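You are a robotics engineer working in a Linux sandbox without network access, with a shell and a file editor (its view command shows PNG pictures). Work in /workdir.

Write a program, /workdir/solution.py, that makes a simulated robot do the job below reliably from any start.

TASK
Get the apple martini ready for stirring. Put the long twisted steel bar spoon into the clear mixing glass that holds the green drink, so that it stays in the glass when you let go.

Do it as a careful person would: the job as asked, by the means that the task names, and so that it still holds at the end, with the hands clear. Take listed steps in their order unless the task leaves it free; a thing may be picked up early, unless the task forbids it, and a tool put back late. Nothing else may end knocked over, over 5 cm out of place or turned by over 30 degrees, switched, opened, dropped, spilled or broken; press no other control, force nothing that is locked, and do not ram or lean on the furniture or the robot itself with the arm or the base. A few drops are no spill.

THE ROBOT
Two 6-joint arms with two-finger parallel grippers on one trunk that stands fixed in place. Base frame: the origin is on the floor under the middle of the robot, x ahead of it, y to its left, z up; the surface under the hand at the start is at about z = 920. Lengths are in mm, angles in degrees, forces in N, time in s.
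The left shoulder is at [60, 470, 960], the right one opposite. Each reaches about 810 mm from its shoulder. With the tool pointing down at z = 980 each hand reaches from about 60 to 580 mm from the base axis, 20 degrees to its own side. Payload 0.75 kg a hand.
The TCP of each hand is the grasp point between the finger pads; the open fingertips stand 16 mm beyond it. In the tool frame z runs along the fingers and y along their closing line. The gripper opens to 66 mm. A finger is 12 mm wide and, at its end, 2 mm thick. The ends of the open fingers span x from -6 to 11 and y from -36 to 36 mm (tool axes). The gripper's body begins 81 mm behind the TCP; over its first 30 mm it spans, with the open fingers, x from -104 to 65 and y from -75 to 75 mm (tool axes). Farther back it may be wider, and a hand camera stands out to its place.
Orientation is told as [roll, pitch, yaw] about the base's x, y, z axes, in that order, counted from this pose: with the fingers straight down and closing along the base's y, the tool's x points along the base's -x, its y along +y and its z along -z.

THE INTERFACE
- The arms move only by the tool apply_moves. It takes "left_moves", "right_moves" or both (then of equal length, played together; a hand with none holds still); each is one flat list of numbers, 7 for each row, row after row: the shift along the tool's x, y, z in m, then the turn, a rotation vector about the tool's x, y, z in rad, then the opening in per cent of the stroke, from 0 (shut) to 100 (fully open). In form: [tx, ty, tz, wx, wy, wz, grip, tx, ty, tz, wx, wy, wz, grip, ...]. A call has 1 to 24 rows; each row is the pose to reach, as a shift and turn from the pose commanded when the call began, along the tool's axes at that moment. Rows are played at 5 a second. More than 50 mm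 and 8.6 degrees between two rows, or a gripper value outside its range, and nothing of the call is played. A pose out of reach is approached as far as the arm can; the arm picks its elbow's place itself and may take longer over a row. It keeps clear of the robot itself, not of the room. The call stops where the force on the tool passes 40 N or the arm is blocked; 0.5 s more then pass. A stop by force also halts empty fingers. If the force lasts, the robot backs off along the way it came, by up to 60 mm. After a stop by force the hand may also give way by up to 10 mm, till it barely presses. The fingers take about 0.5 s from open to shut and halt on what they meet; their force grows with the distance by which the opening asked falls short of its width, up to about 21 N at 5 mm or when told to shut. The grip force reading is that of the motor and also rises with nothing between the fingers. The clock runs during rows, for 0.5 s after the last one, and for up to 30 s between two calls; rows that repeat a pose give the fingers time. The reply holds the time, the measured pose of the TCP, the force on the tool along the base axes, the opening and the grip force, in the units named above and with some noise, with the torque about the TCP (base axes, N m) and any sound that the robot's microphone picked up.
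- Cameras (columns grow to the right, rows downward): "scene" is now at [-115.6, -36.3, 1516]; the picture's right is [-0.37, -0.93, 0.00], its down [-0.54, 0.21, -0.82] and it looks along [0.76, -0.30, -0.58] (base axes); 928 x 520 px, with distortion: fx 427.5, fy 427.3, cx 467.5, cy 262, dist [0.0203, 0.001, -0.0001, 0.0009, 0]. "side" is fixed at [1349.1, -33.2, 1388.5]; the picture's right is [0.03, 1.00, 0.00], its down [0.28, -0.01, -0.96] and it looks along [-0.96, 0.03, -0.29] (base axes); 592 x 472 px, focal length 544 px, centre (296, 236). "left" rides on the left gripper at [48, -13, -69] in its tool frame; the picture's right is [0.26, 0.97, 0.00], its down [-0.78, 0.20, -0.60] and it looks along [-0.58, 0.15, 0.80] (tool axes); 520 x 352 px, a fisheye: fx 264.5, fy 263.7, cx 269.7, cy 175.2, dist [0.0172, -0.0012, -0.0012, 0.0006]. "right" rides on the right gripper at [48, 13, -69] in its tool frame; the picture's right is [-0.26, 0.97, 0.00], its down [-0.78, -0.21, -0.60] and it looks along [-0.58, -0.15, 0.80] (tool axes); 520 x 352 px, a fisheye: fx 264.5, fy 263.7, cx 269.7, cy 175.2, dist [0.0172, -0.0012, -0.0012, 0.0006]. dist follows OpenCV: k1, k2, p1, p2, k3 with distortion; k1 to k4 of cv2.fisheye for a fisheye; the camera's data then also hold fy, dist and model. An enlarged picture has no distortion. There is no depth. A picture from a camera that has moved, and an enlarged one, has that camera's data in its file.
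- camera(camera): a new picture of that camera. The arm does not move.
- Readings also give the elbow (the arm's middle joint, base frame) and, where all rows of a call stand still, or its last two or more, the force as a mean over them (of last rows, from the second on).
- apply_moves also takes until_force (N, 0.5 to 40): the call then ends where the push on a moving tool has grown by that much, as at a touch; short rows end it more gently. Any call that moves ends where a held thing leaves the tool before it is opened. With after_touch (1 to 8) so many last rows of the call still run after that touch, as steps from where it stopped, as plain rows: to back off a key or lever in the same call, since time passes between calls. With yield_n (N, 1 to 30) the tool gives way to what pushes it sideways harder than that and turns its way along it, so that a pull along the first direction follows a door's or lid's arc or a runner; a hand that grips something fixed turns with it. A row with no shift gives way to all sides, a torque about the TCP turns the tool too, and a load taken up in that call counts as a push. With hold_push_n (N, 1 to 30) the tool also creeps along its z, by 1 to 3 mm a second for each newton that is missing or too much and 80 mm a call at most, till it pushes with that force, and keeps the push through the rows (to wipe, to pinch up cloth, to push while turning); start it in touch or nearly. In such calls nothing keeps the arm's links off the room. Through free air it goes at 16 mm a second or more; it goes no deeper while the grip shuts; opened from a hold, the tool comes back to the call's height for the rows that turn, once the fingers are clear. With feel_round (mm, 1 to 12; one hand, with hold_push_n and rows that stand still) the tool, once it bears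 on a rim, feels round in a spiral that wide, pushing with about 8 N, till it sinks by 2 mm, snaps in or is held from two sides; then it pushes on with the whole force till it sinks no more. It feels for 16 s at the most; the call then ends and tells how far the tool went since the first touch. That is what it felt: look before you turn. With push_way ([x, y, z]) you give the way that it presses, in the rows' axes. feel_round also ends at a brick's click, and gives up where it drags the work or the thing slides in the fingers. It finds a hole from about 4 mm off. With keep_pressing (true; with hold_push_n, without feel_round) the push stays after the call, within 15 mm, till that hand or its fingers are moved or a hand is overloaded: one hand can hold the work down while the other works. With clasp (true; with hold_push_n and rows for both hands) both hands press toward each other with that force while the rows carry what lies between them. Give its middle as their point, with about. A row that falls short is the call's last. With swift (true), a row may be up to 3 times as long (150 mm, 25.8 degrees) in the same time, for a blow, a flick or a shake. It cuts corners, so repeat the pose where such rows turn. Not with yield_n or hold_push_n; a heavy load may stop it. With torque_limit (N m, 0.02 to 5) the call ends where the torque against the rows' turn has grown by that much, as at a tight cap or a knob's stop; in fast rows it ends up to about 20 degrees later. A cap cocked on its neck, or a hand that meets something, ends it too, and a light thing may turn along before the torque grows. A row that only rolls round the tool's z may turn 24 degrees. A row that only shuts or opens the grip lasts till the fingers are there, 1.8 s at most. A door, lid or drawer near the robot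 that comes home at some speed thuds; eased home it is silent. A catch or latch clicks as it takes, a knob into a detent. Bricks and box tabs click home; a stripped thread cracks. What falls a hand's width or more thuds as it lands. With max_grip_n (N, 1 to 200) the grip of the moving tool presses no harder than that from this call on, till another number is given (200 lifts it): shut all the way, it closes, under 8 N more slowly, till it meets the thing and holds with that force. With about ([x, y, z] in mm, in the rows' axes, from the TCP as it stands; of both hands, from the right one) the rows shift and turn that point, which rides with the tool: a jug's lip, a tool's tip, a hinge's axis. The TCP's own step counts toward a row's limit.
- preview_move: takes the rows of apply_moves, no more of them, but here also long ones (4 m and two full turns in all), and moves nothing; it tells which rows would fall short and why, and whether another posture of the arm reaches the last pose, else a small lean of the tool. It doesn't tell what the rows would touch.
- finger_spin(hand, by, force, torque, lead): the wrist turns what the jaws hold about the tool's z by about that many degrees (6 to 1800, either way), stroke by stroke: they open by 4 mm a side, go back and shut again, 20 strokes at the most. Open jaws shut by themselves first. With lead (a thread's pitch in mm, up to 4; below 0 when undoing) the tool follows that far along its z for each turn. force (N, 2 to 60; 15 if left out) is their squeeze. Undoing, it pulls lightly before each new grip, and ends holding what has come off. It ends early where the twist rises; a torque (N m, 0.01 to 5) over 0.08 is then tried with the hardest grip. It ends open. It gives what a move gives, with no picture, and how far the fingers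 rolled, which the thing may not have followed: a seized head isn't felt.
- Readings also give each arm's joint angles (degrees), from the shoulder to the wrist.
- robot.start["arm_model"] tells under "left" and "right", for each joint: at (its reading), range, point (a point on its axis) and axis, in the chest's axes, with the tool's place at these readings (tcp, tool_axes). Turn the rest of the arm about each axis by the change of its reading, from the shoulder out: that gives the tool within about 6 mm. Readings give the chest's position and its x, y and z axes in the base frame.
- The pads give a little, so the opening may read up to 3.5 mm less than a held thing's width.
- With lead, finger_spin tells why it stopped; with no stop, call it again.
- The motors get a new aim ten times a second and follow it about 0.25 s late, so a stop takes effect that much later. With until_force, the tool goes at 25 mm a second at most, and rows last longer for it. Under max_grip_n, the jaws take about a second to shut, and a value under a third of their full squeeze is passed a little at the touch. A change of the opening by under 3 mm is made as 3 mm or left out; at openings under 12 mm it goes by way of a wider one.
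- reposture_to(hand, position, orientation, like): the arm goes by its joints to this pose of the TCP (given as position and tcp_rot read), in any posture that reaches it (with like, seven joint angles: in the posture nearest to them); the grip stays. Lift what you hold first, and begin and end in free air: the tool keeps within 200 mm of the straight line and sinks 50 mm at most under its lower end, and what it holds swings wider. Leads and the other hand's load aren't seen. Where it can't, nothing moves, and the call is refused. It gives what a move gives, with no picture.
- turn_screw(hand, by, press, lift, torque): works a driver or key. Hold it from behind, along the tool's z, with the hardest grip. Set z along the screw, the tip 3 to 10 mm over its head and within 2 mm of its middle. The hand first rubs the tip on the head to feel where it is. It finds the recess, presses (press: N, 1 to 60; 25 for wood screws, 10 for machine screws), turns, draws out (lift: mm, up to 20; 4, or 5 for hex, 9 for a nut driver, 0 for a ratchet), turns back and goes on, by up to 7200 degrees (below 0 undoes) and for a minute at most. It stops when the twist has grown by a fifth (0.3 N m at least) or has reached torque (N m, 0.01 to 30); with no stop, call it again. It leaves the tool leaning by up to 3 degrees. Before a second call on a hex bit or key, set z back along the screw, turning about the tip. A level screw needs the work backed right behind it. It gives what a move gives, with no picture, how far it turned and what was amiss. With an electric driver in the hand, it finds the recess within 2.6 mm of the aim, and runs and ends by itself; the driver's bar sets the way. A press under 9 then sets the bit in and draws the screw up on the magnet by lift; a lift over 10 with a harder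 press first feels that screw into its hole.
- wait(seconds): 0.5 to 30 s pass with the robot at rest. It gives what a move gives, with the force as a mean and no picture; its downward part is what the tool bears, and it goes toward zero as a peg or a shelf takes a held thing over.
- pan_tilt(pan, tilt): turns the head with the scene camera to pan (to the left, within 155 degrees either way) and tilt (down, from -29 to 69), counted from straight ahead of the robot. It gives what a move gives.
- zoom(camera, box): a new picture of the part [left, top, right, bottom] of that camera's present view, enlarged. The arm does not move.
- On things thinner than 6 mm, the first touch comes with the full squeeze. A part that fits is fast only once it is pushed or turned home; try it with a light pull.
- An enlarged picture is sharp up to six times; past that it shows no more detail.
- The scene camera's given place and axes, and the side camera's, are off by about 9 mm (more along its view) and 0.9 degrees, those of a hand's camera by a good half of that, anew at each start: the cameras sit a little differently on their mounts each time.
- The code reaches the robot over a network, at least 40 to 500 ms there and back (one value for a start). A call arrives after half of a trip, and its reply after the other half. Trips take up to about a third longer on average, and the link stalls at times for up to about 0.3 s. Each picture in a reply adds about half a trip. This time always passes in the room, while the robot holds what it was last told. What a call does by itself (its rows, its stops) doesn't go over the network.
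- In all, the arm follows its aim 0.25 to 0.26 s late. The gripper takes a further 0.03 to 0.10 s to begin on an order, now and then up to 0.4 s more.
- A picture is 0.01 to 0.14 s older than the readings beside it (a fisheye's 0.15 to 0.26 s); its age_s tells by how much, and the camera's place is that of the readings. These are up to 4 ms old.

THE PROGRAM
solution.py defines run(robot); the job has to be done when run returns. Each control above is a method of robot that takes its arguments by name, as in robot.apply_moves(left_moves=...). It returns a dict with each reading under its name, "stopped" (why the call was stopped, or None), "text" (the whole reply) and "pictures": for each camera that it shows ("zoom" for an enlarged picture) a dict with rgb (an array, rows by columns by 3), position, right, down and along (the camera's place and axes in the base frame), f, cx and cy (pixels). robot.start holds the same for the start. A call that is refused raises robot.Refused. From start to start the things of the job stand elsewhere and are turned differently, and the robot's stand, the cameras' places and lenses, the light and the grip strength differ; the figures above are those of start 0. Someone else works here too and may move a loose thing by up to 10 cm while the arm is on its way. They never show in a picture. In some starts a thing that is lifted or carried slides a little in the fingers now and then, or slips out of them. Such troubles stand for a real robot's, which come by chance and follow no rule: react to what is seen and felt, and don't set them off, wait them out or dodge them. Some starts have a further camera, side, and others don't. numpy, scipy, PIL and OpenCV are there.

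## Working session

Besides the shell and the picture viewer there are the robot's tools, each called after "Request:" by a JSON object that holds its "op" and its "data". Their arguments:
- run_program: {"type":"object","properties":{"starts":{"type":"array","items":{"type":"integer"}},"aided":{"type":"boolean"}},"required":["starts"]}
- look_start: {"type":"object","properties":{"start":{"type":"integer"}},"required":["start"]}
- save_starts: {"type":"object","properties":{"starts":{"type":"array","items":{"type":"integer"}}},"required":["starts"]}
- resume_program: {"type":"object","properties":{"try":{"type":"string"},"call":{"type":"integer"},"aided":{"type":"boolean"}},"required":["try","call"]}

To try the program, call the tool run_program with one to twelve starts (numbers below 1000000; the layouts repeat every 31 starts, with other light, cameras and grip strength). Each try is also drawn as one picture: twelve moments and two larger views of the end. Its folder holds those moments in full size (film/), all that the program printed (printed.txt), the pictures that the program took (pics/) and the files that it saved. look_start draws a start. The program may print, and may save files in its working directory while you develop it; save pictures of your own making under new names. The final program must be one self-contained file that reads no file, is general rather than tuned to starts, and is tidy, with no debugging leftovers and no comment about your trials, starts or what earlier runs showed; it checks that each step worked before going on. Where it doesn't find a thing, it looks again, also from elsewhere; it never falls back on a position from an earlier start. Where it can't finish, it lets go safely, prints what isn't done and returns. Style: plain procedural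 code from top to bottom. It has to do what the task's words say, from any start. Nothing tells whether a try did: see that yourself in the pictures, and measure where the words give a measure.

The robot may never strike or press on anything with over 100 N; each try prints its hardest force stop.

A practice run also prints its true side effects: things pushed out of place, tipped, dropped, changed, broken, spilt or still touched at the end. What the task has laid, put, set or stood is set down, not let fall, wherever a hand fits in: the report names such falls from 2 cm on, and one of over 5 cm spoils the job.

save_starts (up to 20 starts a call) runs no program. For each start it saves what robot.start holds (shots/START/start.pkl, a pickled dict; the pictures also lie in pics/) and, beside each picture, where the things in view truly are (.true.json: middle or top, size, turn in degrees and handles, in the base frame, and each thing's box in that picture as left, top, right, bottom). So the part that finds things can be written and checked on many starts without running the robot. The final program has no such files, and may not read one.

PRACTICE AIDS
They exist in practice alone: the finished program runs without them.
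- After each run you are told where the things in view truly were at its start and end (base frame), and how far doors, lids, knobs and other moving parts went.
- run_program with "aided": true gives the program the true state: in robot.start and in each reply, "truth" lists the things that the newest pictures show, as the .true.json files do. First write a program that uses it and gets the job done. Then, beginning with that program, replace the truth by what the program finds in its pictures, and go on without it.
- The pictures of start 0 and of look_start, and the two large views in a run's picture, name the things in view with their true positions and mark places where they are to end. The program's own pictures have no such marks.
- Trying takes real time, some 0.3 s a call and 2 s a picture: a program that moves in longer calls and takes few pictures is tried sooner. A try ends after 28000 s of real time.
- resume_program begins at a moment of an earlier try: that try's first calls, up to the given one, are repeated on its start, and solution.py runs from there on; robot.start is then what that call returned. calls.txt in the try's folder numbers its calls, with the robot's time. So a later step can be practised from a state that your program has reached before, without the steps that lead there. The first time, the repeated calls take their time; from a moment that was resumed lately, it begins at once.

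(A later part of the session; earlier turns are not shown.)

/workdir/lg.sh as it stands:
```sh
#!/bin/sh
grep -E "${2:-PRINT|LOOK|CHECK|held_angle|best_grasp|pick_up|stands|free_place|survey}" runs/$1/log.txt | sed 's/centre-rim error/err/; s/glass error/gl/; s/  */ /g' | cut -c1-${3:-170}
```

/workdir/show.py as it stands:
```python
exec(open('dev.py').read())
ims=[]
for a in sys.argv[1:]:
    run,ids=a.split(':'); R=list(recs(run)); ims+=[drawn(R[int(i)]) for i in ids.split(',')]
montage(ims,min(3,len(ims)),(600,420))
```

View /workdir/v/a.png

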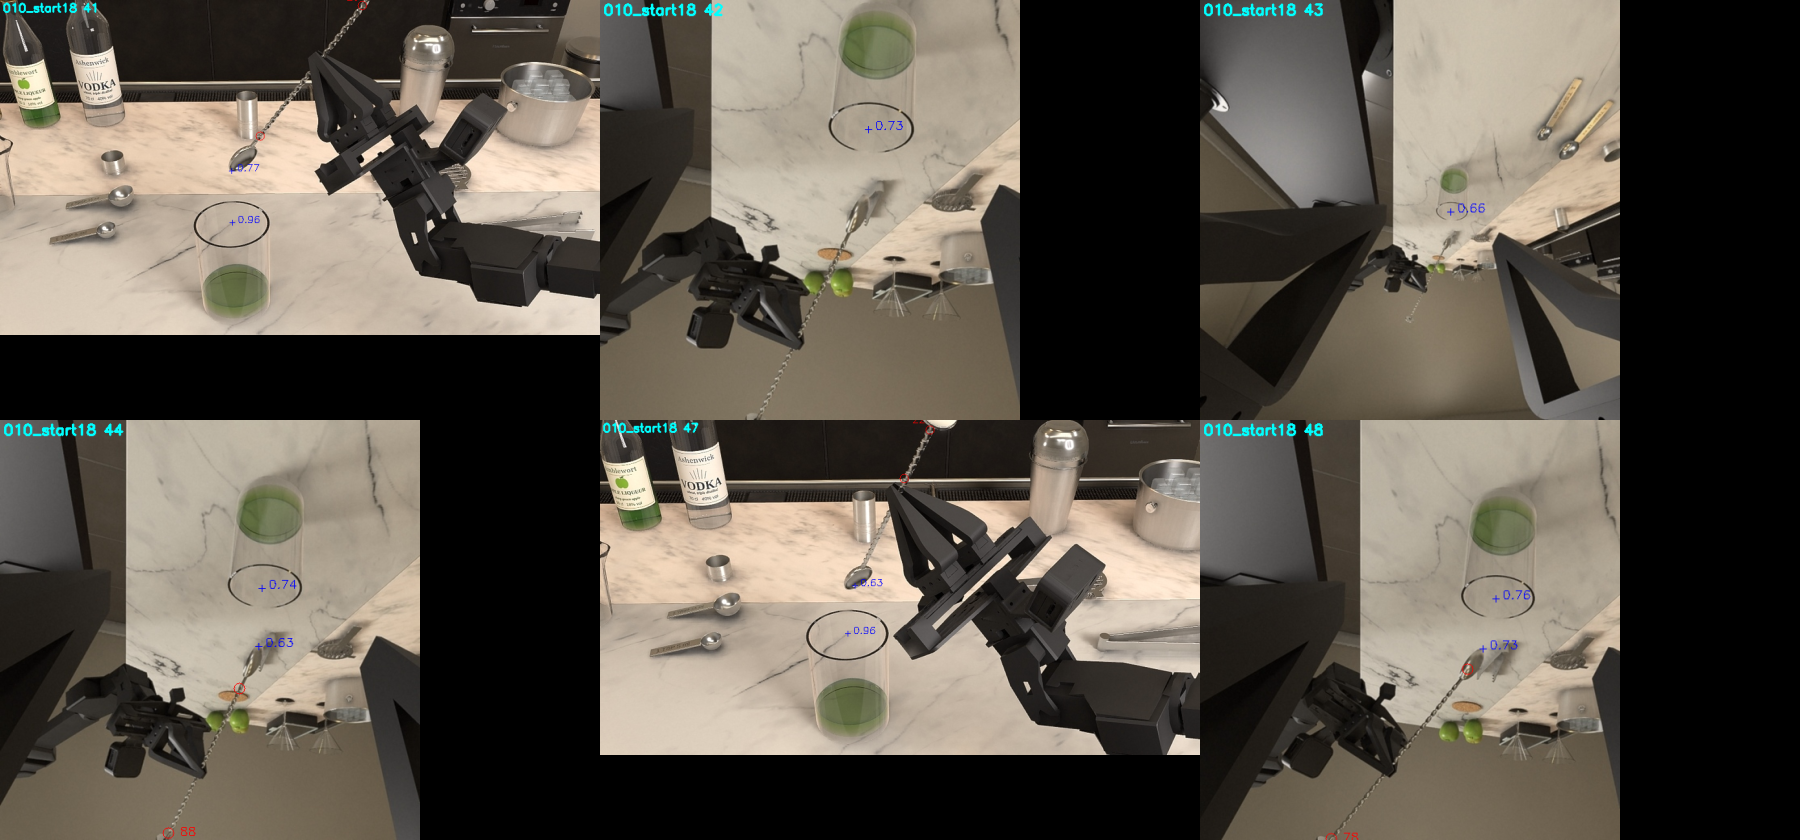

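```bash
cd /workdir && cat build.sh && wc -l parts/*.py && cat parts/kin.py parts/cam.py parts/see.py
```

```text
#!/bin/sh
cd /workdir/parts; cat kin.py cam.py see.py plan.py move.py main.py $1 > ../solution.py; cd ..; python3 -c "import solution"
   85 parts/aided.py
   45 parts/cam.py
   31 parts/exp1.py
   27 parts/exphead.py
  137 parts/kin.py
  338 parts/main.py
   88 parts/move.py
  100 parts/plan.py
  109 parts/see.py
   65 parts/trace.py
 1025 total
import itertools

import cv2
import numpy as np
from scipy import optimize
from scipy.spatial.transform import Rotation

UP = np.array([0.0, 0.0, 1.0])
TOP_Z = 920.0
SHAFT_Z = TOP_Z + 12
SPOON_LENGTH = 274.0
RIM_Z = TOP_Z + 130
RIM_RADIUS = 43.0
FLOOR_Z = TOP_Z + 11

SHOULDER = {"left": np.array([60.0, 470.0, 960.0]), "right": np.array([60.0, -470.0, 960.0])}
UPPER_ARM, FOREARM, HAND = 305.9, 300.0, 200.0
UPPER_ARM_BEND = 11.3
JOINT_LOW = np.array([-170.0, -100.0, 30.0, -165.0, -98.0, -162.0])
JOINT_HIGH = np.array([170.0, 66.0, 165.0, 165.0, 122.0, 162.0])
PINCH = np.array([0.0, 0.0, 6.0])


def unit(v):
    return v / np.linalg.norm(v)


def shortfall(value, wanted):
    return max(0.0, wanted - value)


def turn(axis, degrees):
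    x, y, z = unit(np.asarray(axis, float))
    k = np.array([[0, -z, y], [z, 0, -x], [-y, x, 0]])
    a = np.radians(degrees)
    return np.eye(3) + np.sin(a) * k + (1 - np.cos(a)) * k @ k


def heading(degrees):
    return np.array([np.cos(np.radians(degrees)), np.sin(np.radians(degrees)), 0.0])


def bearing(v):
    return np.degrees(np.arctan2(v[1], v[0]))


def at_height(point, height):
    return np.array([point[0], point[1], height])


def angle_between(a, b):
    return np.degrees(np.arccos(np.clip((np.trace(a.T @ b) - 1) / 2, -1, 1)))


def about_y(degrees):
    c, s = np.cos(np.radians(degrees)), np.sin(np.radians(degrees))
    return np.array([[c, 0, s], [0, 1, 0], [-s, 0, c]])


def about_z(degrees):
    c, s = np.cos(np.radians(degrees)), np.sin(np.radians(degrees))
    return np.array([[c, -s, 0], [s, c, 0], [0, 0, 1]])


def held_way(angle, skew):
    """The direction toward the bowl in the tool frame; the angle counts from the fingers."""
    return about_y(angle) @ [0, np.sin(np.radians(skew)), np.cos(np.radians(skew))]


def held_tip(hold):
    """The bowl's tip in the tool frame. A hold is the length from there to the pinch, the angle and the skew."""
    return PINCH + hold[0] * held_way(*hold[1:])


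def pose_of_joints(hand, q):
    swing = about_z(q[0])
    fore = swing @ about_y(q[1] + q[2])
    axes = fore @ about_z(q[3]) @ about_y(q[4]) @ about_z(q[5])
    elbow = SHOULDER[hand] + UPPER_ARM * (swing @ about_y(q[1] + UPPER_ARM_BEND))[:, 2]
    return elbow + FOREARM * fore[:, 2] + HAND * axes[:, 2], axes


def joints_of_pose(hand, place, axes, wrist=1):
    w = place - HAND * axes[:, 2] - SHOULDER[hand]
    reach = np.linalg.norm(w)
    if not 150 < reach < UPPER_ARM + FOREARM:
        return None
    bend = np.degrees(np.arccos((reach ** 2 - UPPER_ARM ** 2 - FOREARM ** 2) / (2 * UPPER_ARM * FOREARM)))
    rise = np.degrees(np.arccos((reach ** 2 + UPPER_ARM ** 2 - FOREARM ** 2) / (2 * UPPER_ARM * reach)))
    q0 = bearing(w)
    q1 = np.degrees(np.arccos(w[2] / reach)) - rise - UPPER_ARM_BEND
    q2 = bend + UPPER_ARM_BEND
    m = (about_z(q0) @ about_y(q1 + q2)).T @ axes
    q = np.array([q0, q1, q2, bearing(wrist * m[:, 2]), wrist * np.degrees(np.arccos(np.clip(m[2, 2], -1, 1))),
                  bearing(wrist * m[2] * [-1, 1, 1])])
    return q if np.all(q > JOINT_LOW) and np.all(q < JOINT_HIGH) else None


def read_pose(reply, hand):
    roll_pitch_yaw = Rotation.from_euler("xyz", reply[hand + "_tcp_rot"], degrees=True)
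    return np.array(reply[hand + "_position"], float), roll_pitch_yaw.as_matrix() @ about_y(180)


def read_joints(reply, hand):
    mirror = -1 if hand == "left" else 1
    return np.delete(np.array(reply[hand + "_joint angles"], float), 2) * [mirror, 1, 1, mirror, 1, mirror]


def carried(hand, q, points_in_tool):
    place, axes = pose_of_joints(hand, q)
    return place + points_in_tool @ axes.T


def best_joints(misfit, q_near):
    first = np.clip(q_near, JOINT_LOW + 0.1, JOINT_HIGH - 0.1)
    return optimize.least_squares(misfit, first, bounds=(JOINT_LOW, JOINT_HIGH)).x


def joints_near(hand, q_near, point_in_tool, target, axes):
    """Joints close to q_near that bring a point of the tool to the target; the axes give way first."""
    def misfit(q):
        p, r = pose_of_joints(hand, q)
        twist = np.degrees(Rotation.from_matrix(r @ axes.T).as_rotvec())
        return np.concatenate([2 * (p + r @ point_in_tool - target), 0.6 * twist, 0.12 * (q - q_near),
                               [0.6 * shortfall(q[2], 42)]])
    return best_joints(misfit, q_near)


def raised(hand, q, points_in_tool, height):
    """The same posture, swung up at the shoulder until all the points are above the height."""
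    q = np.array(q, float)
    while q[1] > JOINT_LOW[1]:
        missing = height - carried(hand, q, points_in_tool)[..., 2].min()
        if missing < 0.5:
            break
        q[1] -= missing / 16
    return q


def camera_axes(picture):
    return np.column_stack([picture["right"], picture["down"], picture["along"]])


def project(picture, points):
    local = (np.asarray(points, float) - picture["position"]) @ camera_axes(picture)
    depth = np.maximum(local[..., 2], 1.0)
    x, y = local[..., 0] / depth, local[..., 1] / depth
    r2 = x * x + y * y
    if picture.get("model") == "fisheye":
        radius = np.sqrt(r2) + 1e-9
        theta = np.arctan(radius)
        scale = theta * np.polyval([*picture["dist"][::-1], 1], theta ** 2) / radius
        x, y = x * scale, y * scale
    elif picture.get("model") == "radial":
        k1, k2, p1, p2, k3 = picture["dist"]
        scale = np.polyval([k3, k2, k1, 1], r2)
        x, y = (x * scale + 2 * p1 * x * y + p2 * (r2 + 2 * x * x),
                y * scale + 2 * p2 * x * y + p1 * (r2 + 2 * y * y))
    return np.stack([picture["f"] * x + picture["cx"], picture.get("fy", picture["f"]) * y + picture["cy"]], -1)


def sample(picture, image, points):
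    """The image's values at a grid of points of the room, and where they lie inside it."""
    pixels = project(picture, points).astype(np.float32)
    inside = np.all((pixels >= 0) & (pixels <= np.array(image.shape[1::-1]) - 1), axis=-1)
    return cv2.remap(image, pixels, None, cv2.INTER_LINEAR, borderMode=cv2.BORDER_REPLICATE), inside


def plane_grid(origin, along, across, alongs, acrosses):
    return origin + alongs[None, :, None] * along + acrosses[:, None, None] * across


def aligned(picture, seen, wanted):
    """The picture with its camera turned so that a seen point falls where it is wanted."""
    rays = [unit(point - picture["position"]) for point in (seen, wanted)]
    rotation = Rotation.from_rotvec(np.cross(*rays))
    return {**picture, **{name: rotation.apply(np.array(picture[name])) for name in ("right", "down", "along")}}


def facing(picture, point, way):
    """The normal of the plane through a line that faces the camera best."""
    return unit(np.cross(way, np.cross(picture["position"] - point, way)))


TWIST_PITCH = 9.6
TWIST_FROM, TWIST_TO = 54, 261
BOWL_HALF_LENGTH = 21
DRINK_Z = FLOOR_Z + 20


def brightness(picture, place):
    """Log brightness, smoothed so that it can be sampled once a millimetre around the place."""
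    image = np.log(picture["rgb"].mean(axis=2, dtype=np.float32) + 25)
    pixels_per_mm = picture["f"] / np.linalg.norm(place - picture["position"])
    return cv2.GaussianBlur(image, (0, 0), max(0.4, 0.45 * pixels_per_mm))


def blur(image, along, across):
    return cv2.GaussianBlur(image, (0, 0), sigmaX=along, sigmaY=across)


def twist_map(strip):
    """About 1 where a twisted rod runs along the rows of a millimetre strip, about 0 elsewhere."""
    swing = strip - blur(strip, 4, 0.01)
    swing /= np.sqrt(blur(swing * swing, 5, 1) + 0.03 ** 2)
    power = 0
    for pitch in (TWIST_PITCH, TWIST_PITCH / 2):
        phase = (2 * np.pi / pitch * np.arange(strip.shape[1])).astype(np.float32)
        power = power + sum(cv2.blur(swing * wave(phase), (29, 1)) ** 2 for wave in (np.cos, np.sin))
    ripple = np.pad(np.sqrt(blur(power, 0.01, 1.3)), ((8, 8), (0, 0)), constant_values=1)
    return 2 * (ripple[8:-8] - np.maximum(ripple[:-16], ripple[16:]))


def find_twist(picture, origin, way, normal, turns, along_range, half_width):
    """The longest stretch of twisted rod in a plane, running the given way but for one of the turns."""
    image = brightness(picture, origin)
    alongs, acrosses = np.arange(*along_range), np.arange(-half_width - 8, half_width + 9)
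    best = {"score": -1.0}
    for degrees in turns:
        along = turn(normal, degrees) @ way
        across = np.cross(normal, along)
        strip, inside = sample(picture, image, plane_grid(origin, along, across, alongs, acrosses))
        twist = twist_map(strip) * inside
        total = np.cumsum(twist - 0.4, axis=1)
        gain = total - np.minimum.accumulate(total, axis=1)
        row, last = np.unravel_index(np.argmax(gain), gain.shape)
        if gain[row, last] > best["score"]:
            first = np.argmin(total[row, :last + 1])
            rows, columns = np.mgrid[max(row - 5, 0):row + 6, first:max(last, first + 2)]
            line = np.polyfit(alongs[columns].ravel(), acrosses[rows].ravel(), 1,
                              w=np.maximum(twist[rows, columns] - 0.2, 1e-3).ravel())
            ends = np.array([origin + s * along + np.polyval(line, s) * across for s in (alongs[first], alongs[last] + 1)])
            best = {"score": gain[row, last], "ends": ends, "way": unit(ends[1] - ends[0])}
    return best


def find_held_angle(picture, place, axes):
    """The angle from the fingers to the shaft at which its twist repeats best in the hand's own picture."""
    image = blur(np.log(picture["rgb"].mean(axis=2, dtype=np.float32) + 25), 1, 1)
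    alongs, acrosses = np.arange(12, 90, TWIST_PITCH / 20), np.arange(-11, 11.1, 0.5)
    options = [(0.0, 0)]
    for angle, skew in itertools.product(range(13, 131, 3), (-6, -3, 0, 3, 6)):
        grid = plane_grid(place + axes @ PINCH, axes @ held_way(angle, skew), axes[:, 1], alongs, acrosses)
        strip, inside = sample(picture, image, grid)
        count = inside.all(axis=0).sum()
        if count > 45:
            swing = (strip - blur(strip, 10, 0.01))[:, :count]
            swing = swing / np.sqrt(blur(swing * swing, 10, 2) + 0.03 ** 2)
            repeat = (swing[:, 20:] * swing[:, :-20]).mean(axis=1)
            options.append((np.convolve(repeat, np.ones(8) / 8).max(), angle))
    return max(options)


def outline_map(strip, half_length, half_width):
    """How well the edges around each point of a millimetre strip follow an ellipse, from -1 to 1."""
    slope_down, slope_right = np.gradient(blur(strip, 0.7, 0.7))
    strength = blur(slope_right ** 2 + slope_down ** 2, 1, 1) + 0.02 ** 2
    edges = [blur(part, 1, 1) / strength for part in (slope_right ** 2 - slope_down ** 2, 2 * slope_right * slope_down)]
    y, x = np.mgrid[-half_width - 2:half_width + 3, -half_length - 2:half_length + 3] + 1e-6
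    outward = x / half_length ** 2 + 1j * y / half_width ** 2
    size = np.hypot(x / half_length, y / half_width)
    band = np.maximum(0, 1 - np.abs(size - 1) * size / np.abs(outward))
    kernel = band / band.sum() * (outward / np.abs(outward)) ** 2
    return sum(cv2.filter2D(edge, -1, part.astype(np.float32), borderType=cv2.BORDER_CONSTANT)
               for edge, part in zip(edges, (kernel.real, kernel.imag)))


def find_bowl(picture, tip, way, normal, slack):
    """How well a bowl shows with its tip within the slack of the given one, and where that tip is."""
    across = np.cross(normal, way)
    alongs, acrosses = np.arange(-slack - 30, slack + 31), np.arange(-32, 33)
    grid = plane_grid(tip - BOWL_HALF_LENGTH * way, way, across, alongs, acrosses)
    strip, inside = sample(picture, brightness(picture, tip), grid)
    fits = np.max([outline_map(strip, BOWL_HALF_LENGTH, half_width) for half_width in (9, 11, 13, 15)], axis=0)
    fits *= inside & (np.abs(alongs) <= slack) & (np.abs(acrosses) <= 8)[:, None]
    row, column = np.unravel_index(np.argmax(fits), fits.shape)
    return fits[row, column], tip + alongs[column] * way + acrosses[row] * across


def find_rim(picture, place, slack):
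    """How well a rim over a green drink shows within the slack of the place, and where its middle is."""
    steps = np.arange(-slack - 50.0, slack + 51)
    rims = plane_grid(at_height(place, RIM_Z), heading(0), heading(90), steps, steps)
    colour, inside = sample(picture, picture["rgb"].astype(np.float32) + 5, rims + (DRINK_Z - RIM_Z) * UP)
    light = colour.sum(axis=2) * inside
    red, green, blue = np.moveaxis(colour / np.median(colour[light >= 0.5 * light.max()], axis=0), -1, 0)
    drink = blur((inside & (green > 1.04 * red) & (green > 1.1 * blue)).astype(np.float32), 20, 20) > 0.3
    strip, inside = sample(picture, brightness(picture, at_height(place, RIM_Z)), rims)
    fits = np.max([outline_map(strip, radius, radius) for radius in range(39, 48)], axis=0) * drink * inside
    best = np.unravel_index(np.argmax(fits), fits.shape)
    return fits[best], rims[best]
```

```bash
cd /workdir && cat parts/plan.py parts/move.py
```

```text
# Points on the outside of the hand, in the tool frame.
HAND_HULL = np.array(
    [[x, y, 16] for x in (-8, 8) for y in (-22, 22)]
    + [[x, y, -35] for x in (-20, 20) for y in (-50, 50)]
    + [[x, y, z] for x in (-40, 0, 35, 65) for y in (-75, -38, 0, 38, 75) for z in (-81, -111)]
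    + [[55, y, -62] for y in (-25, 25)]
    + [[-104, y, z] for y in (-35, 35) for z in (-81, -140)]
    + [[x, y, z] for x in (-45, 45) for y in (-45, 45) for z in (-160, -220)], float)
LEAN = 18
SHORTEST_HOLD = 180
TRAVEL_Z = RIM_Z + 65


def glass_gap(points, glass):
    beside = np.linalg.norm(points[:, :2] - glass[:2], axis=1) - RIM_RADIUS - 2
    above = points[:, 2] - RIM_Z
    return np.where((beside > 0) & (above > 0), np.hypot(beside, above), np.maximum(beside, above)).min()


def strain(q):
    """The cost of a stretched elbow, a straight wrist and rolls near their ends."""
    return (0.03 * shortfall(q[2], 46) ** 2 + 0.01 * shortfall(abs(q[4]), 20) ** 2
            + 0.01 * shortfall(145, max(abs(q[3]), abs(q[5]))) ** 2)


def pinch_axes(way, angle, roll):
    return turn(way, roll) @ np.column_stack([way, np.cross(way, UP), -UP]) @ about_y(90 - angle)


def grasp_options(hand, tip, way, glass, lengths=range(SHORTEST_HOLD, 226, 15), angles=range(60, 121, 10)):
    """Ways to pinch the lying shaft, best first. The bowl ends up on the tool's +x side."""
    options = []
    for length, angle, roll in itertools.product(lengths, angles, range(-24, 25, 6)):
        axes = pinch_axes(way, angle, roll)
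        q = joints_of_pose(hand, tip - length * way - axes @ PINCH, axes)
        if q is None:
            continue
        gap = min(glass_gap(carried(hand, q - [0, lift, 0, 0, 0, 0], HAND_HULL), glass) for lift in (0, 5, 10, 15))
        if gap > 12:
            cost = (strain(q) + 0.02 * roll ** 2 + 0.003 * (angle - 85) ** 2
                    + 0.002 * (length - 180) ** 2 + 0.02 * shortfall(gap, 40) ** 2)
            options.append({"cost": cost, "hand": hand, "q": q, "hold": np.array([length, angle, 0.0]), "roll": roll})
    return sorted(options, key=lambda option: option["cost"])


def best_placing(hand, hold, glass, earlier=None):
    """The posture in which the held spoon stands in the glass, leaning toward the rim, or None."""
    options = []
    outward = bearing(glass - SHOULDER[hand])
    way = held_way(*hold[1:])
    ahead = unit(np.cross(way, [0, 1, 0]))
    held = np.column_stack([way, np.cross(ahead, way), ahead])
    for facing, leaning in itertools.product(range(-60, 61, 15), range(-150, 181, 30)):
        front, lean = heading(outward + facing), heading(outward + facing + leaning)
        axes = turn(np.cross(UP, lean), LEAN) @ np.column_stack([-UP, np.cross(UP, front), front]) @ held.T
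        foot = at_height(glass, FLOOR_Z) - 15 * lean
        place = foot - axes @ held_tip(hold)
        gap = glass_gap(place + HAND_HULL @ axes.T, glass)
        for wrist in (1, -1):
            q = joints_of_pose(hand, place, axes, wrist) if gap > 15 else None
            if q is not None:
                cost = strain(q) + 0.02 * shortfall(gap, 38) ** 2 + 0.0001 * q[3] ** 2 + 0.0002 * leaning ** 2
                cost += 0.002 * np.sum((q - earlier["q"]) ** 2) if earlier else 0
                options.append({"cost": cost, "q": q, "foot": foot})
    return min(options, key=lambda option: option["cost"], default=None)


def best_grasp(tip, way, glass):
    """The grasp that, together with its placing, costs least, or None."""
    best, least = None, np.inf
    for hand in SHOULDER:
        tried = set()
        for grasp in grasp_options(hand, tip, way, glass):
            if tuple(grasp["hold"]) in tried or grasp["cost"] > least:
                continue
            tried.add(tuple(grasp["hold"]))
            placing = best_placing(hand, grasp["hold"], glass)
            if placing and grasp["cost"] + placing["cost"] < least:
                best, least = grasp, grasp["cost"] + placing["cost"]
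    return best


HOME = np.array([0.0, -19.0, 91.0, 0.0, 108.0, 0.0])


def watching_joints(hand, glass):
    """A posture in which this hand's camera looks at the glass from its own side."""
    side = 1 if hand == "left" else -1
    eye_in_tool, sight_in_tool = np.array([48.0, -13.0 * side, -69.0]), unit(np.array([-0.42, 0.13 * side, 0.9]))
    rim = at_height(glass, RIM_Z)
    eye_wanted = rim + [-110, 370 * side, 270]

    def misfit(q):
        p, r = pose_of_joints(hand, q)
        eye = p + r @ eye_in_tool
        return np.concatenate([0.2 * (eye - eye_wanted), 300 * (unit(rim - eye) - r @ sight_in_tool),
                               [100 * r[2, 1], 0.5 * shortfall(q[2], 50)], 0.03 * (q - HOME)])
    return best_joints(misfit, HOME + [0, 0, -20, -35 * side, -10, 70 * side])


def new_arm(robot, hand):
    return {"robot": robot, "hand": hand, "reply": robot.start, "aim": read_joints(robot.start, hand), "grip": 100.0}


def joints(arm):
    return read_joints(arm["reply"], arm["hand"])


def play(arm, postures, grips=None):
    """Play joint postures as rows; tell whether all of them ran."""
    steps = list(zip(postures, grips or [arm["grip"]] * len(postures)))
    for first in range(0, len(steps), 24):
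        place, axes = pose_of_joints(arm["hand"], arm["aim"])
        rows = []
        for q, grip in steps[first:first + 24]:
            p, r = pose_of_joints(arm["hand"], q)
            rows += [*(axes.T @ (p - place) / 1000), *Rotation.from_matrix(axes.T @ r).as_rotvec(), grip]
            arm["aim"], arm["grip"] = q, grip
        arm["reply"] = arm["robot"].apply_moves(**{arm["hand"] + "_moves": [float(v) for v in rows]})
        if arm["reply"]["stopped"]:
            print("A move stopped early:", arm["reply"]["stopped"])
            arm["aim"] = joints(arm)
            return False
    return True


def follow(arm, waypoints, pace=1.0):
    """Move through joint waypoints; at pace 1 a row is at most 40 mm or 8 degrees."""
    corners = [arm["aim"], *waypoints]
    path = np.vstack([np.linspace(a, b, 12) for a, b in zip(corners, corners[1:])])
    poses = [pose_of_joints(arm["hand"], q) for q in path]
    effort = [max(np.linalg.norm(a[0] - b[0]) / 40, angle_between(a[1], b[1]) / 8, np.abs(dq).max() / 8, 1e-6)
              for a, b, dq in zip(poses, poses[1:], np.diff(path, axis=0))]
    covered = np.append(0, np.cumsum(effort))
    count = int(1.3 * covered[-1] / pace) + 1
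    t = np.arange(1, count + 1) / count
    marks = covered[-1] * (t - 0.3 * np.sin(2 * np.pi * t) / (2 * np.pi))
    return play(arm, list(np.column_stack([np.interp(marks, covered, column) for column in path.T])))


def travel(arm, q, points_in_tool=HAND_HULL, pace=1.0):
    """Go toward a posture with the given points kept above the glass and the low things on the bar."""
    return follow(arm, [raised(arm["hand"], step, points_in_tool, TRAVEL_Z) for step in np.linspace(arm["aim"], q, 12)], pace)


def steer(arm, q, pace=0.4):
    """Move the aim by what the joints lack of the posture, so that their present lag is allowed for."""
    return follow(arm, [arm["aim"] + q - joints(arm)], pace)


def set_grip(arm, grips):
    return play(arm, [arm["aim"]] * len(grips), grips)


def holding(arm):
    return 0.4 < arm["reply"][arm["hand"] + "_opening"] < 9


def sink(arm, point_in_tool, depth):
    """Lower the aim of a point of the tool by the shoulder alone."""
    reach = np.linalg.norm(carried(arm["hand"], arm["aim"], point_in_tool) - SHOULDER[arm["hand"]])
    return follow(arm, [arm["aim"] + [0, np.degrees(depth / reach), 0, 0, 0, 0]])


def lower_to_touch(arm, point_in_tool, lowest):
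    """Sink in small steps until the point stays behind its aim. Give by how much, or 0 without a touch."""
    def heights():
        return np.array([carried(arm["hand"], q, point_in_tool)[2] for q in (arm["aim"], joints(arm))])
    first = heights()
    while heights()[1] > lowest and sink(arm, point_in_tool, 6):
        asked, sunk = first - heights()
        if asked - sunk > 8:
            return asked - sunk
    return 0


def let_go(arm, away):
    """Open the fingers slowly and draw them off the shaft."""
    set_grip(arm, [14, 20, 28, 36, 45, 55, 65, 65])
    place, axes = pose_of_joints(arm["hand"], arm["aim"])
    follow(arm, [joints_near(arm["hand"], arm["aim"], np.zeros(3), place + away, axes)], 0.4)


def go_home(arm):
    if np.abs(arm["aim"] - HOME).max() > 5:
        travel(arm, HOME)
```

```bash
cd /workdir && cat parts/main.py && cat trace.py && cat lg.sh show.py dev.py
```

```text
def overview(robot, camera):
    return robot.camera(camera=camera)["pictures"][camera]


def close_up(robot, camera, whole, points, margin):
    """An enlarged picture that holds the points of the room, with a level margin around them."""
    corners = [point + margin * np.array([x, y, 0]) for point in points for x in (-1, 1) for y in (-1, 1)]
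    pixels, size = project(whole, corners), np.array(whole["rgb"].shape[1::-1])
    first = np.clip(pixels.min(axis=0), 0, size - 60)
    last = np.clip(pixels.max(axis=0), first + 60, size)
    return robot.zoom(camera=camera, box=[int(v) for v in (*first, *last)])["pictures"]["zoom"]


def search_spoon(robot, camera, whole, tile, spot):
    """The tip and direction of a bar spoon that lies around the spot, or None."""
    rod = find_twist(tile, spot, heading(0), UP, range(0, 180, 4), (-330, 330), 320)
    if rod["score"] < 20:
        return None
    middle = rod["ends"].mean(axis=0)
    picture = close_up(robot, camera, whole, [middle - 190 * rod["way"], middle + 190 * rod["way"]], 50)
    rod = find_twist(picture, middle, rod["way"], UP, range(-5, 6), (-240, 240), 20)
    middle = rod["ends"].mean(axis=0)
    slack = int(15 + abs(TWIST_TO - TWIST_FROM - np.linalg.norm(rod["ends"][1] - rod["ends"][0])) / 2)
    ends = [(*find_bowl(picture, middle + (TWIST_FROM + TWIST_TO) / 2 * way, way, UP, slack), way)
            for way in (rod["way"], -rod["way"])]
    (other_fit, _, _), (fit, tip, way) = sorted(ends, key=lambda end: end[0])
    if rod["score"] < 45 or fit < 0.4 or fit < other_fit + 0.1:
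        return None
    return middle + ((tip - middle) @ way) * way, way


def survey(robot, arms):
    """Look for the rim and the lying spoon: with the head, farther around, and then from either hand."""
    rim, spoon, rim_fit = None, None, 0.55
    looks = [("scene", (0, 42), [(450, 230), (450, -230)]),
             ("scene", (0, 36), [(450, 0), (750, 230), (750, -230)]),
             ("left", None, [(450, 80)]), ("right", None, [(450, -80)]),
             ("scene", (40, 40), [(450, 600)]), ("scene", (-40, 40), [(450, -600)])]
    for camera, head, spots in looks:
        if head:
            robot.pan_tilt(pan=head[0], tilt=head[1])
        else:
            travel(arms[camera], watching_joints(camera, spots[0]))
        whole = overview(robot, camera)
        for spot in [at_height(spot, SHAFT_Z) for spot in spots]:
            tile = close_up(robot, camera, whole, [spot, spot + 80 * UP], 250)
            if rim_fit < 0.8:
                rim_fit, rim = max((rim_fit, rim), find_rim(tile, spot, 260), key=lambda found: found[0])
            spoon = spoon or search_spoon(robot, camera, whole, tile, spot)
        if not head:
            travel(arms[camera], HOME)
        if spoon and rim is not None:
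            break
    return rim, spoon


def look_between_fingers(arm, place, way):
    """The tip and direction of the spoon that lies at the place, by the hand's camera, or None.

    That camera sees the far end of the twist. The twist's even pitch shows how the hand truly stands over it."""
    picture = overview(arm["robot"], arm["hand"])

    def best_rod(origin, way, rises, slopes, turns, half_width):
        tilts = [turn(np.cross(UP, way), slope) for slope in slopes]
        rod = max((find_twist(picture, origin + rise * UP, tilt @ way, tilt @ UP, turns, (-190, 150), half_width)
                   for rise in rises for tilt in tilts), key=lambda rod: rod["score"])
        return rod["score"], at_height(rod["ends"][0], SHAFT_Z), unit(at_height(rod["way"], 0))
    _, end, way = best_rod(place, way, [0], (-5, 0, 5), range(-12, 13, 2), 65)
    score, end, way = best_rod(end + ((place - end) @ way) * way, way, range(-15, 16, 5), range(-8, 9, 2), (-1, 1), 12)
    return (end + TWIST_TO * way, way) if score > 20 else None


def pick_up(arm, grasp, tip, way, doubt):
    """Pinch the lying shaft. Give the hold and how far the spoon lay from where it was expected, or None."""
    hand, (length, angle, _), q, expected = arm["hand"], grasp["hold"], grasp["q"], tip
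    place = tip - length * way
    arm["grip"] = 100
    if not (travel(arm, q) and follow(arm, [raised(hand, q, PINCH, SHAFT_Z + 75)], 0.6)):
        return None
    arm["grip"], offset = 50, np.zeros(3)
    for height in (40, 20, 0, None):
        seen = look_between_fingers(arm, place, way)
        if not seen:
            return None
        shift, way = seen[0] - length * seen[1] - place, seen[1]
        if grasp["hold"][0] < SHORTEST_HOLD:
            shift -= (shift @ way) * way
        if np.linalg.norm(shift) > doubt:
            return None
        slide = np.clip(length + shift @ way, grasp["hold"][0] - 5, grasp["hold"][0] + 10) - length
        place, length, offset, doubt = place + shift - slide * way, length + slide, offset + shift, 28
        q = joints_near(hand, q, PINCH, place, pinch_axes(way, angle, grasp["roll"]))
        if height and not steer(arm, raised(hand, q, PINCH, SHAFT_Z + height)):
            return None
        if height == 0:
            pressed = lower_to_touch(arm, PINCH, SHAFT_Z - 30)
            if not (pressed and sink(arm, PINCH, 0.3 * abs(grasp["roll"]) - pressed)):
                return None
    pinch, axes = carried(hand, joints(arm), PINCH), pose_of_joints(hand, joints(arm))[1]
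    if abs(np.cross(way, pinch - place)[2]) > 12:
        return None
    if not set_grip(arm, [36, 24, 12, 0, 0, 0]):
        set_grip(arm, [0, 0, 0])
    if not holding(arm):
        return None
    angle = np.degrees(np.arctan2(way @ axes[:, 0], way @ axes[:, 2]))
    return np.array([length + (place - pinch) @ way, angle, 0]), offset


def load_points(hold):
    """The hand and both ends of its spoon, with room for the spoon to turn a little."""
    ends = [held_tip(hold + change) for change in ([0, 0, 0], [0, -20, 0], [0, 20, 0], [-SPOON_LENGTH, 0, 0])]
    return np.vstack([HAND_HULL, *ends])


def hold_unchanged(arm, job):
    """Whether the spoon sits in the fingers as believed. If it has turned, the job gets its new angle."""
    if not holding(arm):
        return False
    repeat, angle = find_held_angle(overview(arm["robot"], arm["hand"]), *pose_of_joints(arm["hand"], joints(arm)))
    if repeat < 0.25 or abs(angle - job["hold"][1]) < 15:
        return True
    print("The spoon has turned in the fingers.")
    job["hold"][1] = angle
    return False


def new_view(robot, camera, rim):
    return {"camera": camera, "whole": overview(robot, camera), "rim": rim}


def view_glass(robot, view, around):
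    """A close picture of the glass and of points given from its rim, or None if the rim doesn't show.

    The view keeps where its camera saw the rim last."""
    for margin in (60, 190, 60):
        picture = close_up(robot, view["camera"], view["whole"], view["rim"] + [(TOP_Z - RIM_Z) * UP, *around], margin)
        fit, rim = find_rim(picture, view["rim"], margin)
        shift = np.linalg.norm(rim - view["rim"])
        if fit > 0.5:
            view["rim"] = rim
        if margin == 60 and fit > 0.25 and shift < (15 if fit > 0.5 else 8):
            return picture
    return None


def fit_hold(arm, hold, shaft_marks, tip_marks):
    """The hold and the hand's level offset that agree best with what is known and with what is seen.

    A mark is the place of a camera and a point on its line of sight to the shaft or to the tip."""
    place, axes = pose_of_joints(arm["hand"], joints(arm))
    known = np.append(hold, [0, 0])

    def misfit(guess):
        tip, way = place + axes @ held_tip(guess[:3]) + at_height(guess[3:], 0), axes @ held_way(*guess[1:3])
        sideways = [(point - tip) @ unit(np.cross(way, tip - eye)) for eye, point in shaft_marks]
        off_tip = [part for eye, point in tip_marks for part in np.cross(point - tip, unit(tip - eye))]
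        return np.append((guess - known) / [10, 8, 4, 12, 12], np.array(sideways + off_tip) / 3)
    best = optimize.least_squares(misfit, known, loss="soft_l1", f_scale=2).x
    return best[:3], at_height(best[3:], 0)


def measure_spoon(arm, job):
    """Correct the job's hold and glass by the pictures of the held spoon and the rim; tell whether any showed both."""
    place, axes = pose_of_joints(arm["hand"], joints(arm))
    hold, views = job["hold"], job["views"]
    pinch, way, rim_before = place + axes @ PINCH, axes @ held_way(*hold[1:]), views[0]["rim"]
    around = np.array([pinch - 40 * way, pinch + hold[0] * way]) - job["glass"]
    pictures = [view_glass(arm["robot"], view, around) for view in views]
    job["glass"] = job["glass"] + views[0]["rim"] - rim_before
    pictures = [aligned(picture, view["rim"], job["glass"]) for picture, view in zip(pictures, views) if picture]
    shaft_marks, tip_marks = [], []
    for picture in pictures:
        rod = find_twist(picture, pinch, way, facing(picture, pinch, way), np.arange(-24, 25, 1.5),
                         (hold[0] - SPOON_LENGTH - 10, hold[0] - 20), 40)
        if rod["score"] > 12:
            shaft_marks += [(picture["position"], end) for end in rod["ends"]]
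    if not shaft_marks:
        return False
    fitted, offset = fit_hold(arm, hold, shaft_marks, [])
    tip, way = place + axes @ held_tip(fitted) + offset, axes @ held_way(*fitted[1:])
    for picture in pictures:
        fit, seen = find_bowl(picture, tip, way, facing(picture, tip, way), 35)
        if fit > 0.5:
            tip_marks.append((picture["position"], seen))
    job["hold"], offset = fit_hold(arm, hold, shaft_marks, tip_marks)
    job["glass"] = job["glass"] - offset
    return True


def plan_placing(arm, job):
    job["placing"] = best_placing(arm["hand"], job["hold"], job["glass"], job["placing"])
    return job["placing"] is not None


def over_glass(arm, job, height):
    """The posture on the way into the glass at which the bowl's tip is at the height."""
    hand, tip = arm["hand"], held_tip(job["hold"])
    q = raised(hand, job["placing"]["q"], tip, height)
    share = np.clip((RIM_Z - height) / (RIM_Z - FLOOR_Z), 0.2, 1)
    target = at_height(job["glass"] + share * (job["placing"]["foot"] - job["glass"]), height)
    return joints_near(hand, q, tip, target, pose_of_joints(hand, q)[1])


def line_up(arm, other, job):
    """Bring the bowl over the glass; tell whether the cameras then show it over the middle."""
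    q = over_glass(arm, job, RIM_Z + 40)
    if np.abs(q - joints(arm)).max() > 15 or carried(arm["hand"], joints(arm), held_tip(job["hold"]))[2] < RIM_Z + 20:
        if not (travel(arm, q, load_points(job["hold"]), 0.8) and hold_unchanged(arm, job)):
            return False
    if not steer(arm, q):
        return False
    if len(job["views"]) == 1:
        travel(other, watching_joints(other["hand"], job["glass"]))
        job["views"].append(new_view(other["robot"], other["hand"], job["glass"]))
    if not (measure_spoon(arm, job) and plan_placing(arm, job)):
        return False
    miss = (carried(arm["hand"], joints(arm), held_tip(job["hold"])) - job["glass"])[:2]
    return np.linalg.norm(miss) < 14 and np.abs(over_glass(arm, job, RIM_Z + 40) - joints(arm)).max() < 15


def lower_in(arm, job):
    """Lower the bowl to the bottom of the glass. If it isn't inside on the way there, lift it again."""
    if all(steer(arm, over_glass(arm, job, height)) for height in (RIM_Z + 15, RIM_Z - 45, FLOOR_Z + 25)):
        unchanged = hold_unchanged(arm, job)
        if holding(arm) and (measure_spoon(arm, job) or unchanged):
            tip, pinch = carried(arm["hand"], joints(arm), np.array([held_tip(job["hold"]), PINCH]))
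            at_rim = tip + (pinch - tip) * (RIM_Z - tip[2]) / (pinch[2] - tip[2])
            if tip[2] < RIM_Z - 60 and np.linalg.norm(at_rim - job["glass"]) < RIM_RADIUS + 3:
                lower_to_touch(arm, held_tip(job["hold"]), FLOOR_Z - 5)
                return True
    follow(arm, [raised(arm["hand"], arm["aim"], load_points(job["hold"]), TRAVEL_Z)], 0.4)
    return False


def put_in_glass(arm, other, job):
    """Carry the held spoon into the glass and let go of it there; tell whether that came about."""
    scene = job["views"][0]
    rim_before = scene["rim"]
    view_glass(arm["robot"], scene, [np.zeros(3)])
    job["glass"] = job["glass"] + scene["rim"] - rim_before
    for _ in range(8):
        hold_unchanged(arm, job)
        if not (holding(arm) and plan_placing(arm, job)):
            return False
        if line_up(arm, other, job) and lower_in(arm, job):
            fingers = pose_of_joints(arm["hand"], arm["aim"])[1][:, 2]
            let_go(arm, 30 * UP - 90 * at_height(fingers, min(fingers[2], 0)))
            return True
    return False


def stands_in_glass(arm, job):
    """Whether the head and both hands, standing clear, see a twisted rod lean out of the glass."""
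    glass = job["glass"]
    travel(arm, watching_joints(arm["hand"], glass))
    views = job["views"] + [new_view(arm["robot"], arm["hand"], glass)]
    pictures = [view_glass(arm["robot"], view, [[x, y, 115] for x in (-65, 65) for y in (-65, 65)]) for view in views]
    pictures = [aligned(picture, view["rim"], glass) for picture, view in zip(pictures, views) if picture]
    totals = []
    for degrees in range(0, 360, 15):
        rest, way = glass + 38 * heading(degrees), unit(0.65 * heading(degrees) + UP)
        rods = [find_twist(picture, rest, way, facing(picture, rest, way), range(-6, 7, 2), (-80, 125), 10)
                for picture in pictures]
        totals.append(sum(np.clip(rod["score"] - 5, 0, 35) for rod in rods))
    return max(totals) > 25


def free_place(picture, hand, hold, way, glass):
    """A grasp posture that has the spoon on bare bar top, from where it can go into the glass, or None."""
    image = brightness(picture, glass)
    bare = np.median(sample(picture, image, plane_grid(at_height(glass, TOP_Z), heading(0), heading(90),
                                                       np.arange(-100, 100, 4), np.arange(-300, 300, 4)))[0])
    options = []
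    for x, y, swing in itertools.product(range(330, 531, 50), range(-300, 301, 50), range(-60, 61, 30)):
        along = turn(UP, swing) @ way
        patch = plane_grid([x, y, TOP_Z], along, np.cross(UP, along), np.arange(-170, 171, 4), np.arange(-48, 49, 4))
        if glass_gap(patch.reshape(-1, 3), glass) > 10:
            clutter = np.sqrt(np.mean((sample(picture, image, patch)[0] - bare) ** 2))
            tip = [x, y, SHAFT_Z] + SPOON_LENGTH / 2 * along
            for grasp in grasp_options(hand, tip, along, glass, [hold[0]], [np.clip(hold[1], 60, 120)])[:1]:
                options.append({**grasp, "cost": grasp["cost"] + 150 * clutter + 0.02 * abs(swing), "spoon": (tip, along)})
    options.sort(key=lambda option: option["cost"])
    for option in options[:8]:
        regrasp = best_grasp(*option["spoon"], glass)
        option["cost"] += regrasp["cost"] if regrasp else 100
    return min(options[:8], key=lambda option: option["cost"], default=None)


def lay_down(arm, hold, q):
    """Lay the held spoon on the bar top at the posture, and let go."""
    travel(arm, q, load_points(hold), 0.8)
    follow(arm, [raised(arm["hand"], q, PINCH, SHAFT_Z + 25)], 0.3)
    lower_to_touch(arm, PINCH, SHAFT_Z - 10)
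    let_go(arm, 60 * UP)


def run(robot):
    arms = {hand: new_arm(robot, hand) for hand in SHOULDER}
    last_tip, misses = np.zeros(3), 0
    for _ in range(14):
        for arm in arms.values():
            go_home(arm)
        rim, spoon = survey(robot, arms)
        if rim is None or not spoon:
            print("Not done: the", "mixing glass" if rim is None else "bar spoon", "was not found.")
            return
        robot.pan_tilt(pan=0, tilt=42)
        scene = new_view(robot, "scene", rim)
        tip, way = spoon
        misses, last_tip = misses + 1 if np.linalg.norm(tip - last_tip) < 10 else 0, tip
        direct = best_grasp(tip, way, rim) if misses % 4 < 3 else None
        anyhow = [option for hand in arms for option in grasp_options(hand, tip, way, rim, range(100, 221, 20))]
        grasp = direct or min(anyhow, key=lambda option: option["cost"], default=None)
        if not grasp:
            print("Not done: the bar spoon lies out of reach.")
            return
        arm, other = arms[grasp["hand"]], arms["left" if grasp["hand"] == "right" else "right"]
        picked = pick_up(arm, grasp, tip, way, 70 if misses else 42)
        if not picked:
            print("The spoon was not caught; looking for it again.")
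            set_grip(arm, [50, 50])
            continue
        job = {"hold": picked[0], "glass": rim + picked[1], "placing": None, "views": [scene]}
        follow(arm, [raised(arm["hand"], arm["aim"], load_points(job["hold"]), TRAVEL_Z)], 0.5)
        if direct and put_in_glass(arm, other, job) and stands_in_glass(arm, job):
            print("The bar spoon stands in the mixing glass.")
            return
        hold_unchanged(arm, job)
        if holding(arm):
            print("Laying the spoon down to take it better.")
            go_home(other)
            lay_down(arm, job["hold"], (free_place(scene["whole"], arm["hand"], job["hold"], way, job["glass"]) or grasp)["q"])
        else:
            print("The spoon is neither in the hand nor seen in the glass; looking for it again.")
    print("Not done: the bar spoon is not in the mixing glass.")cat: trace.py: No such file or directory
```

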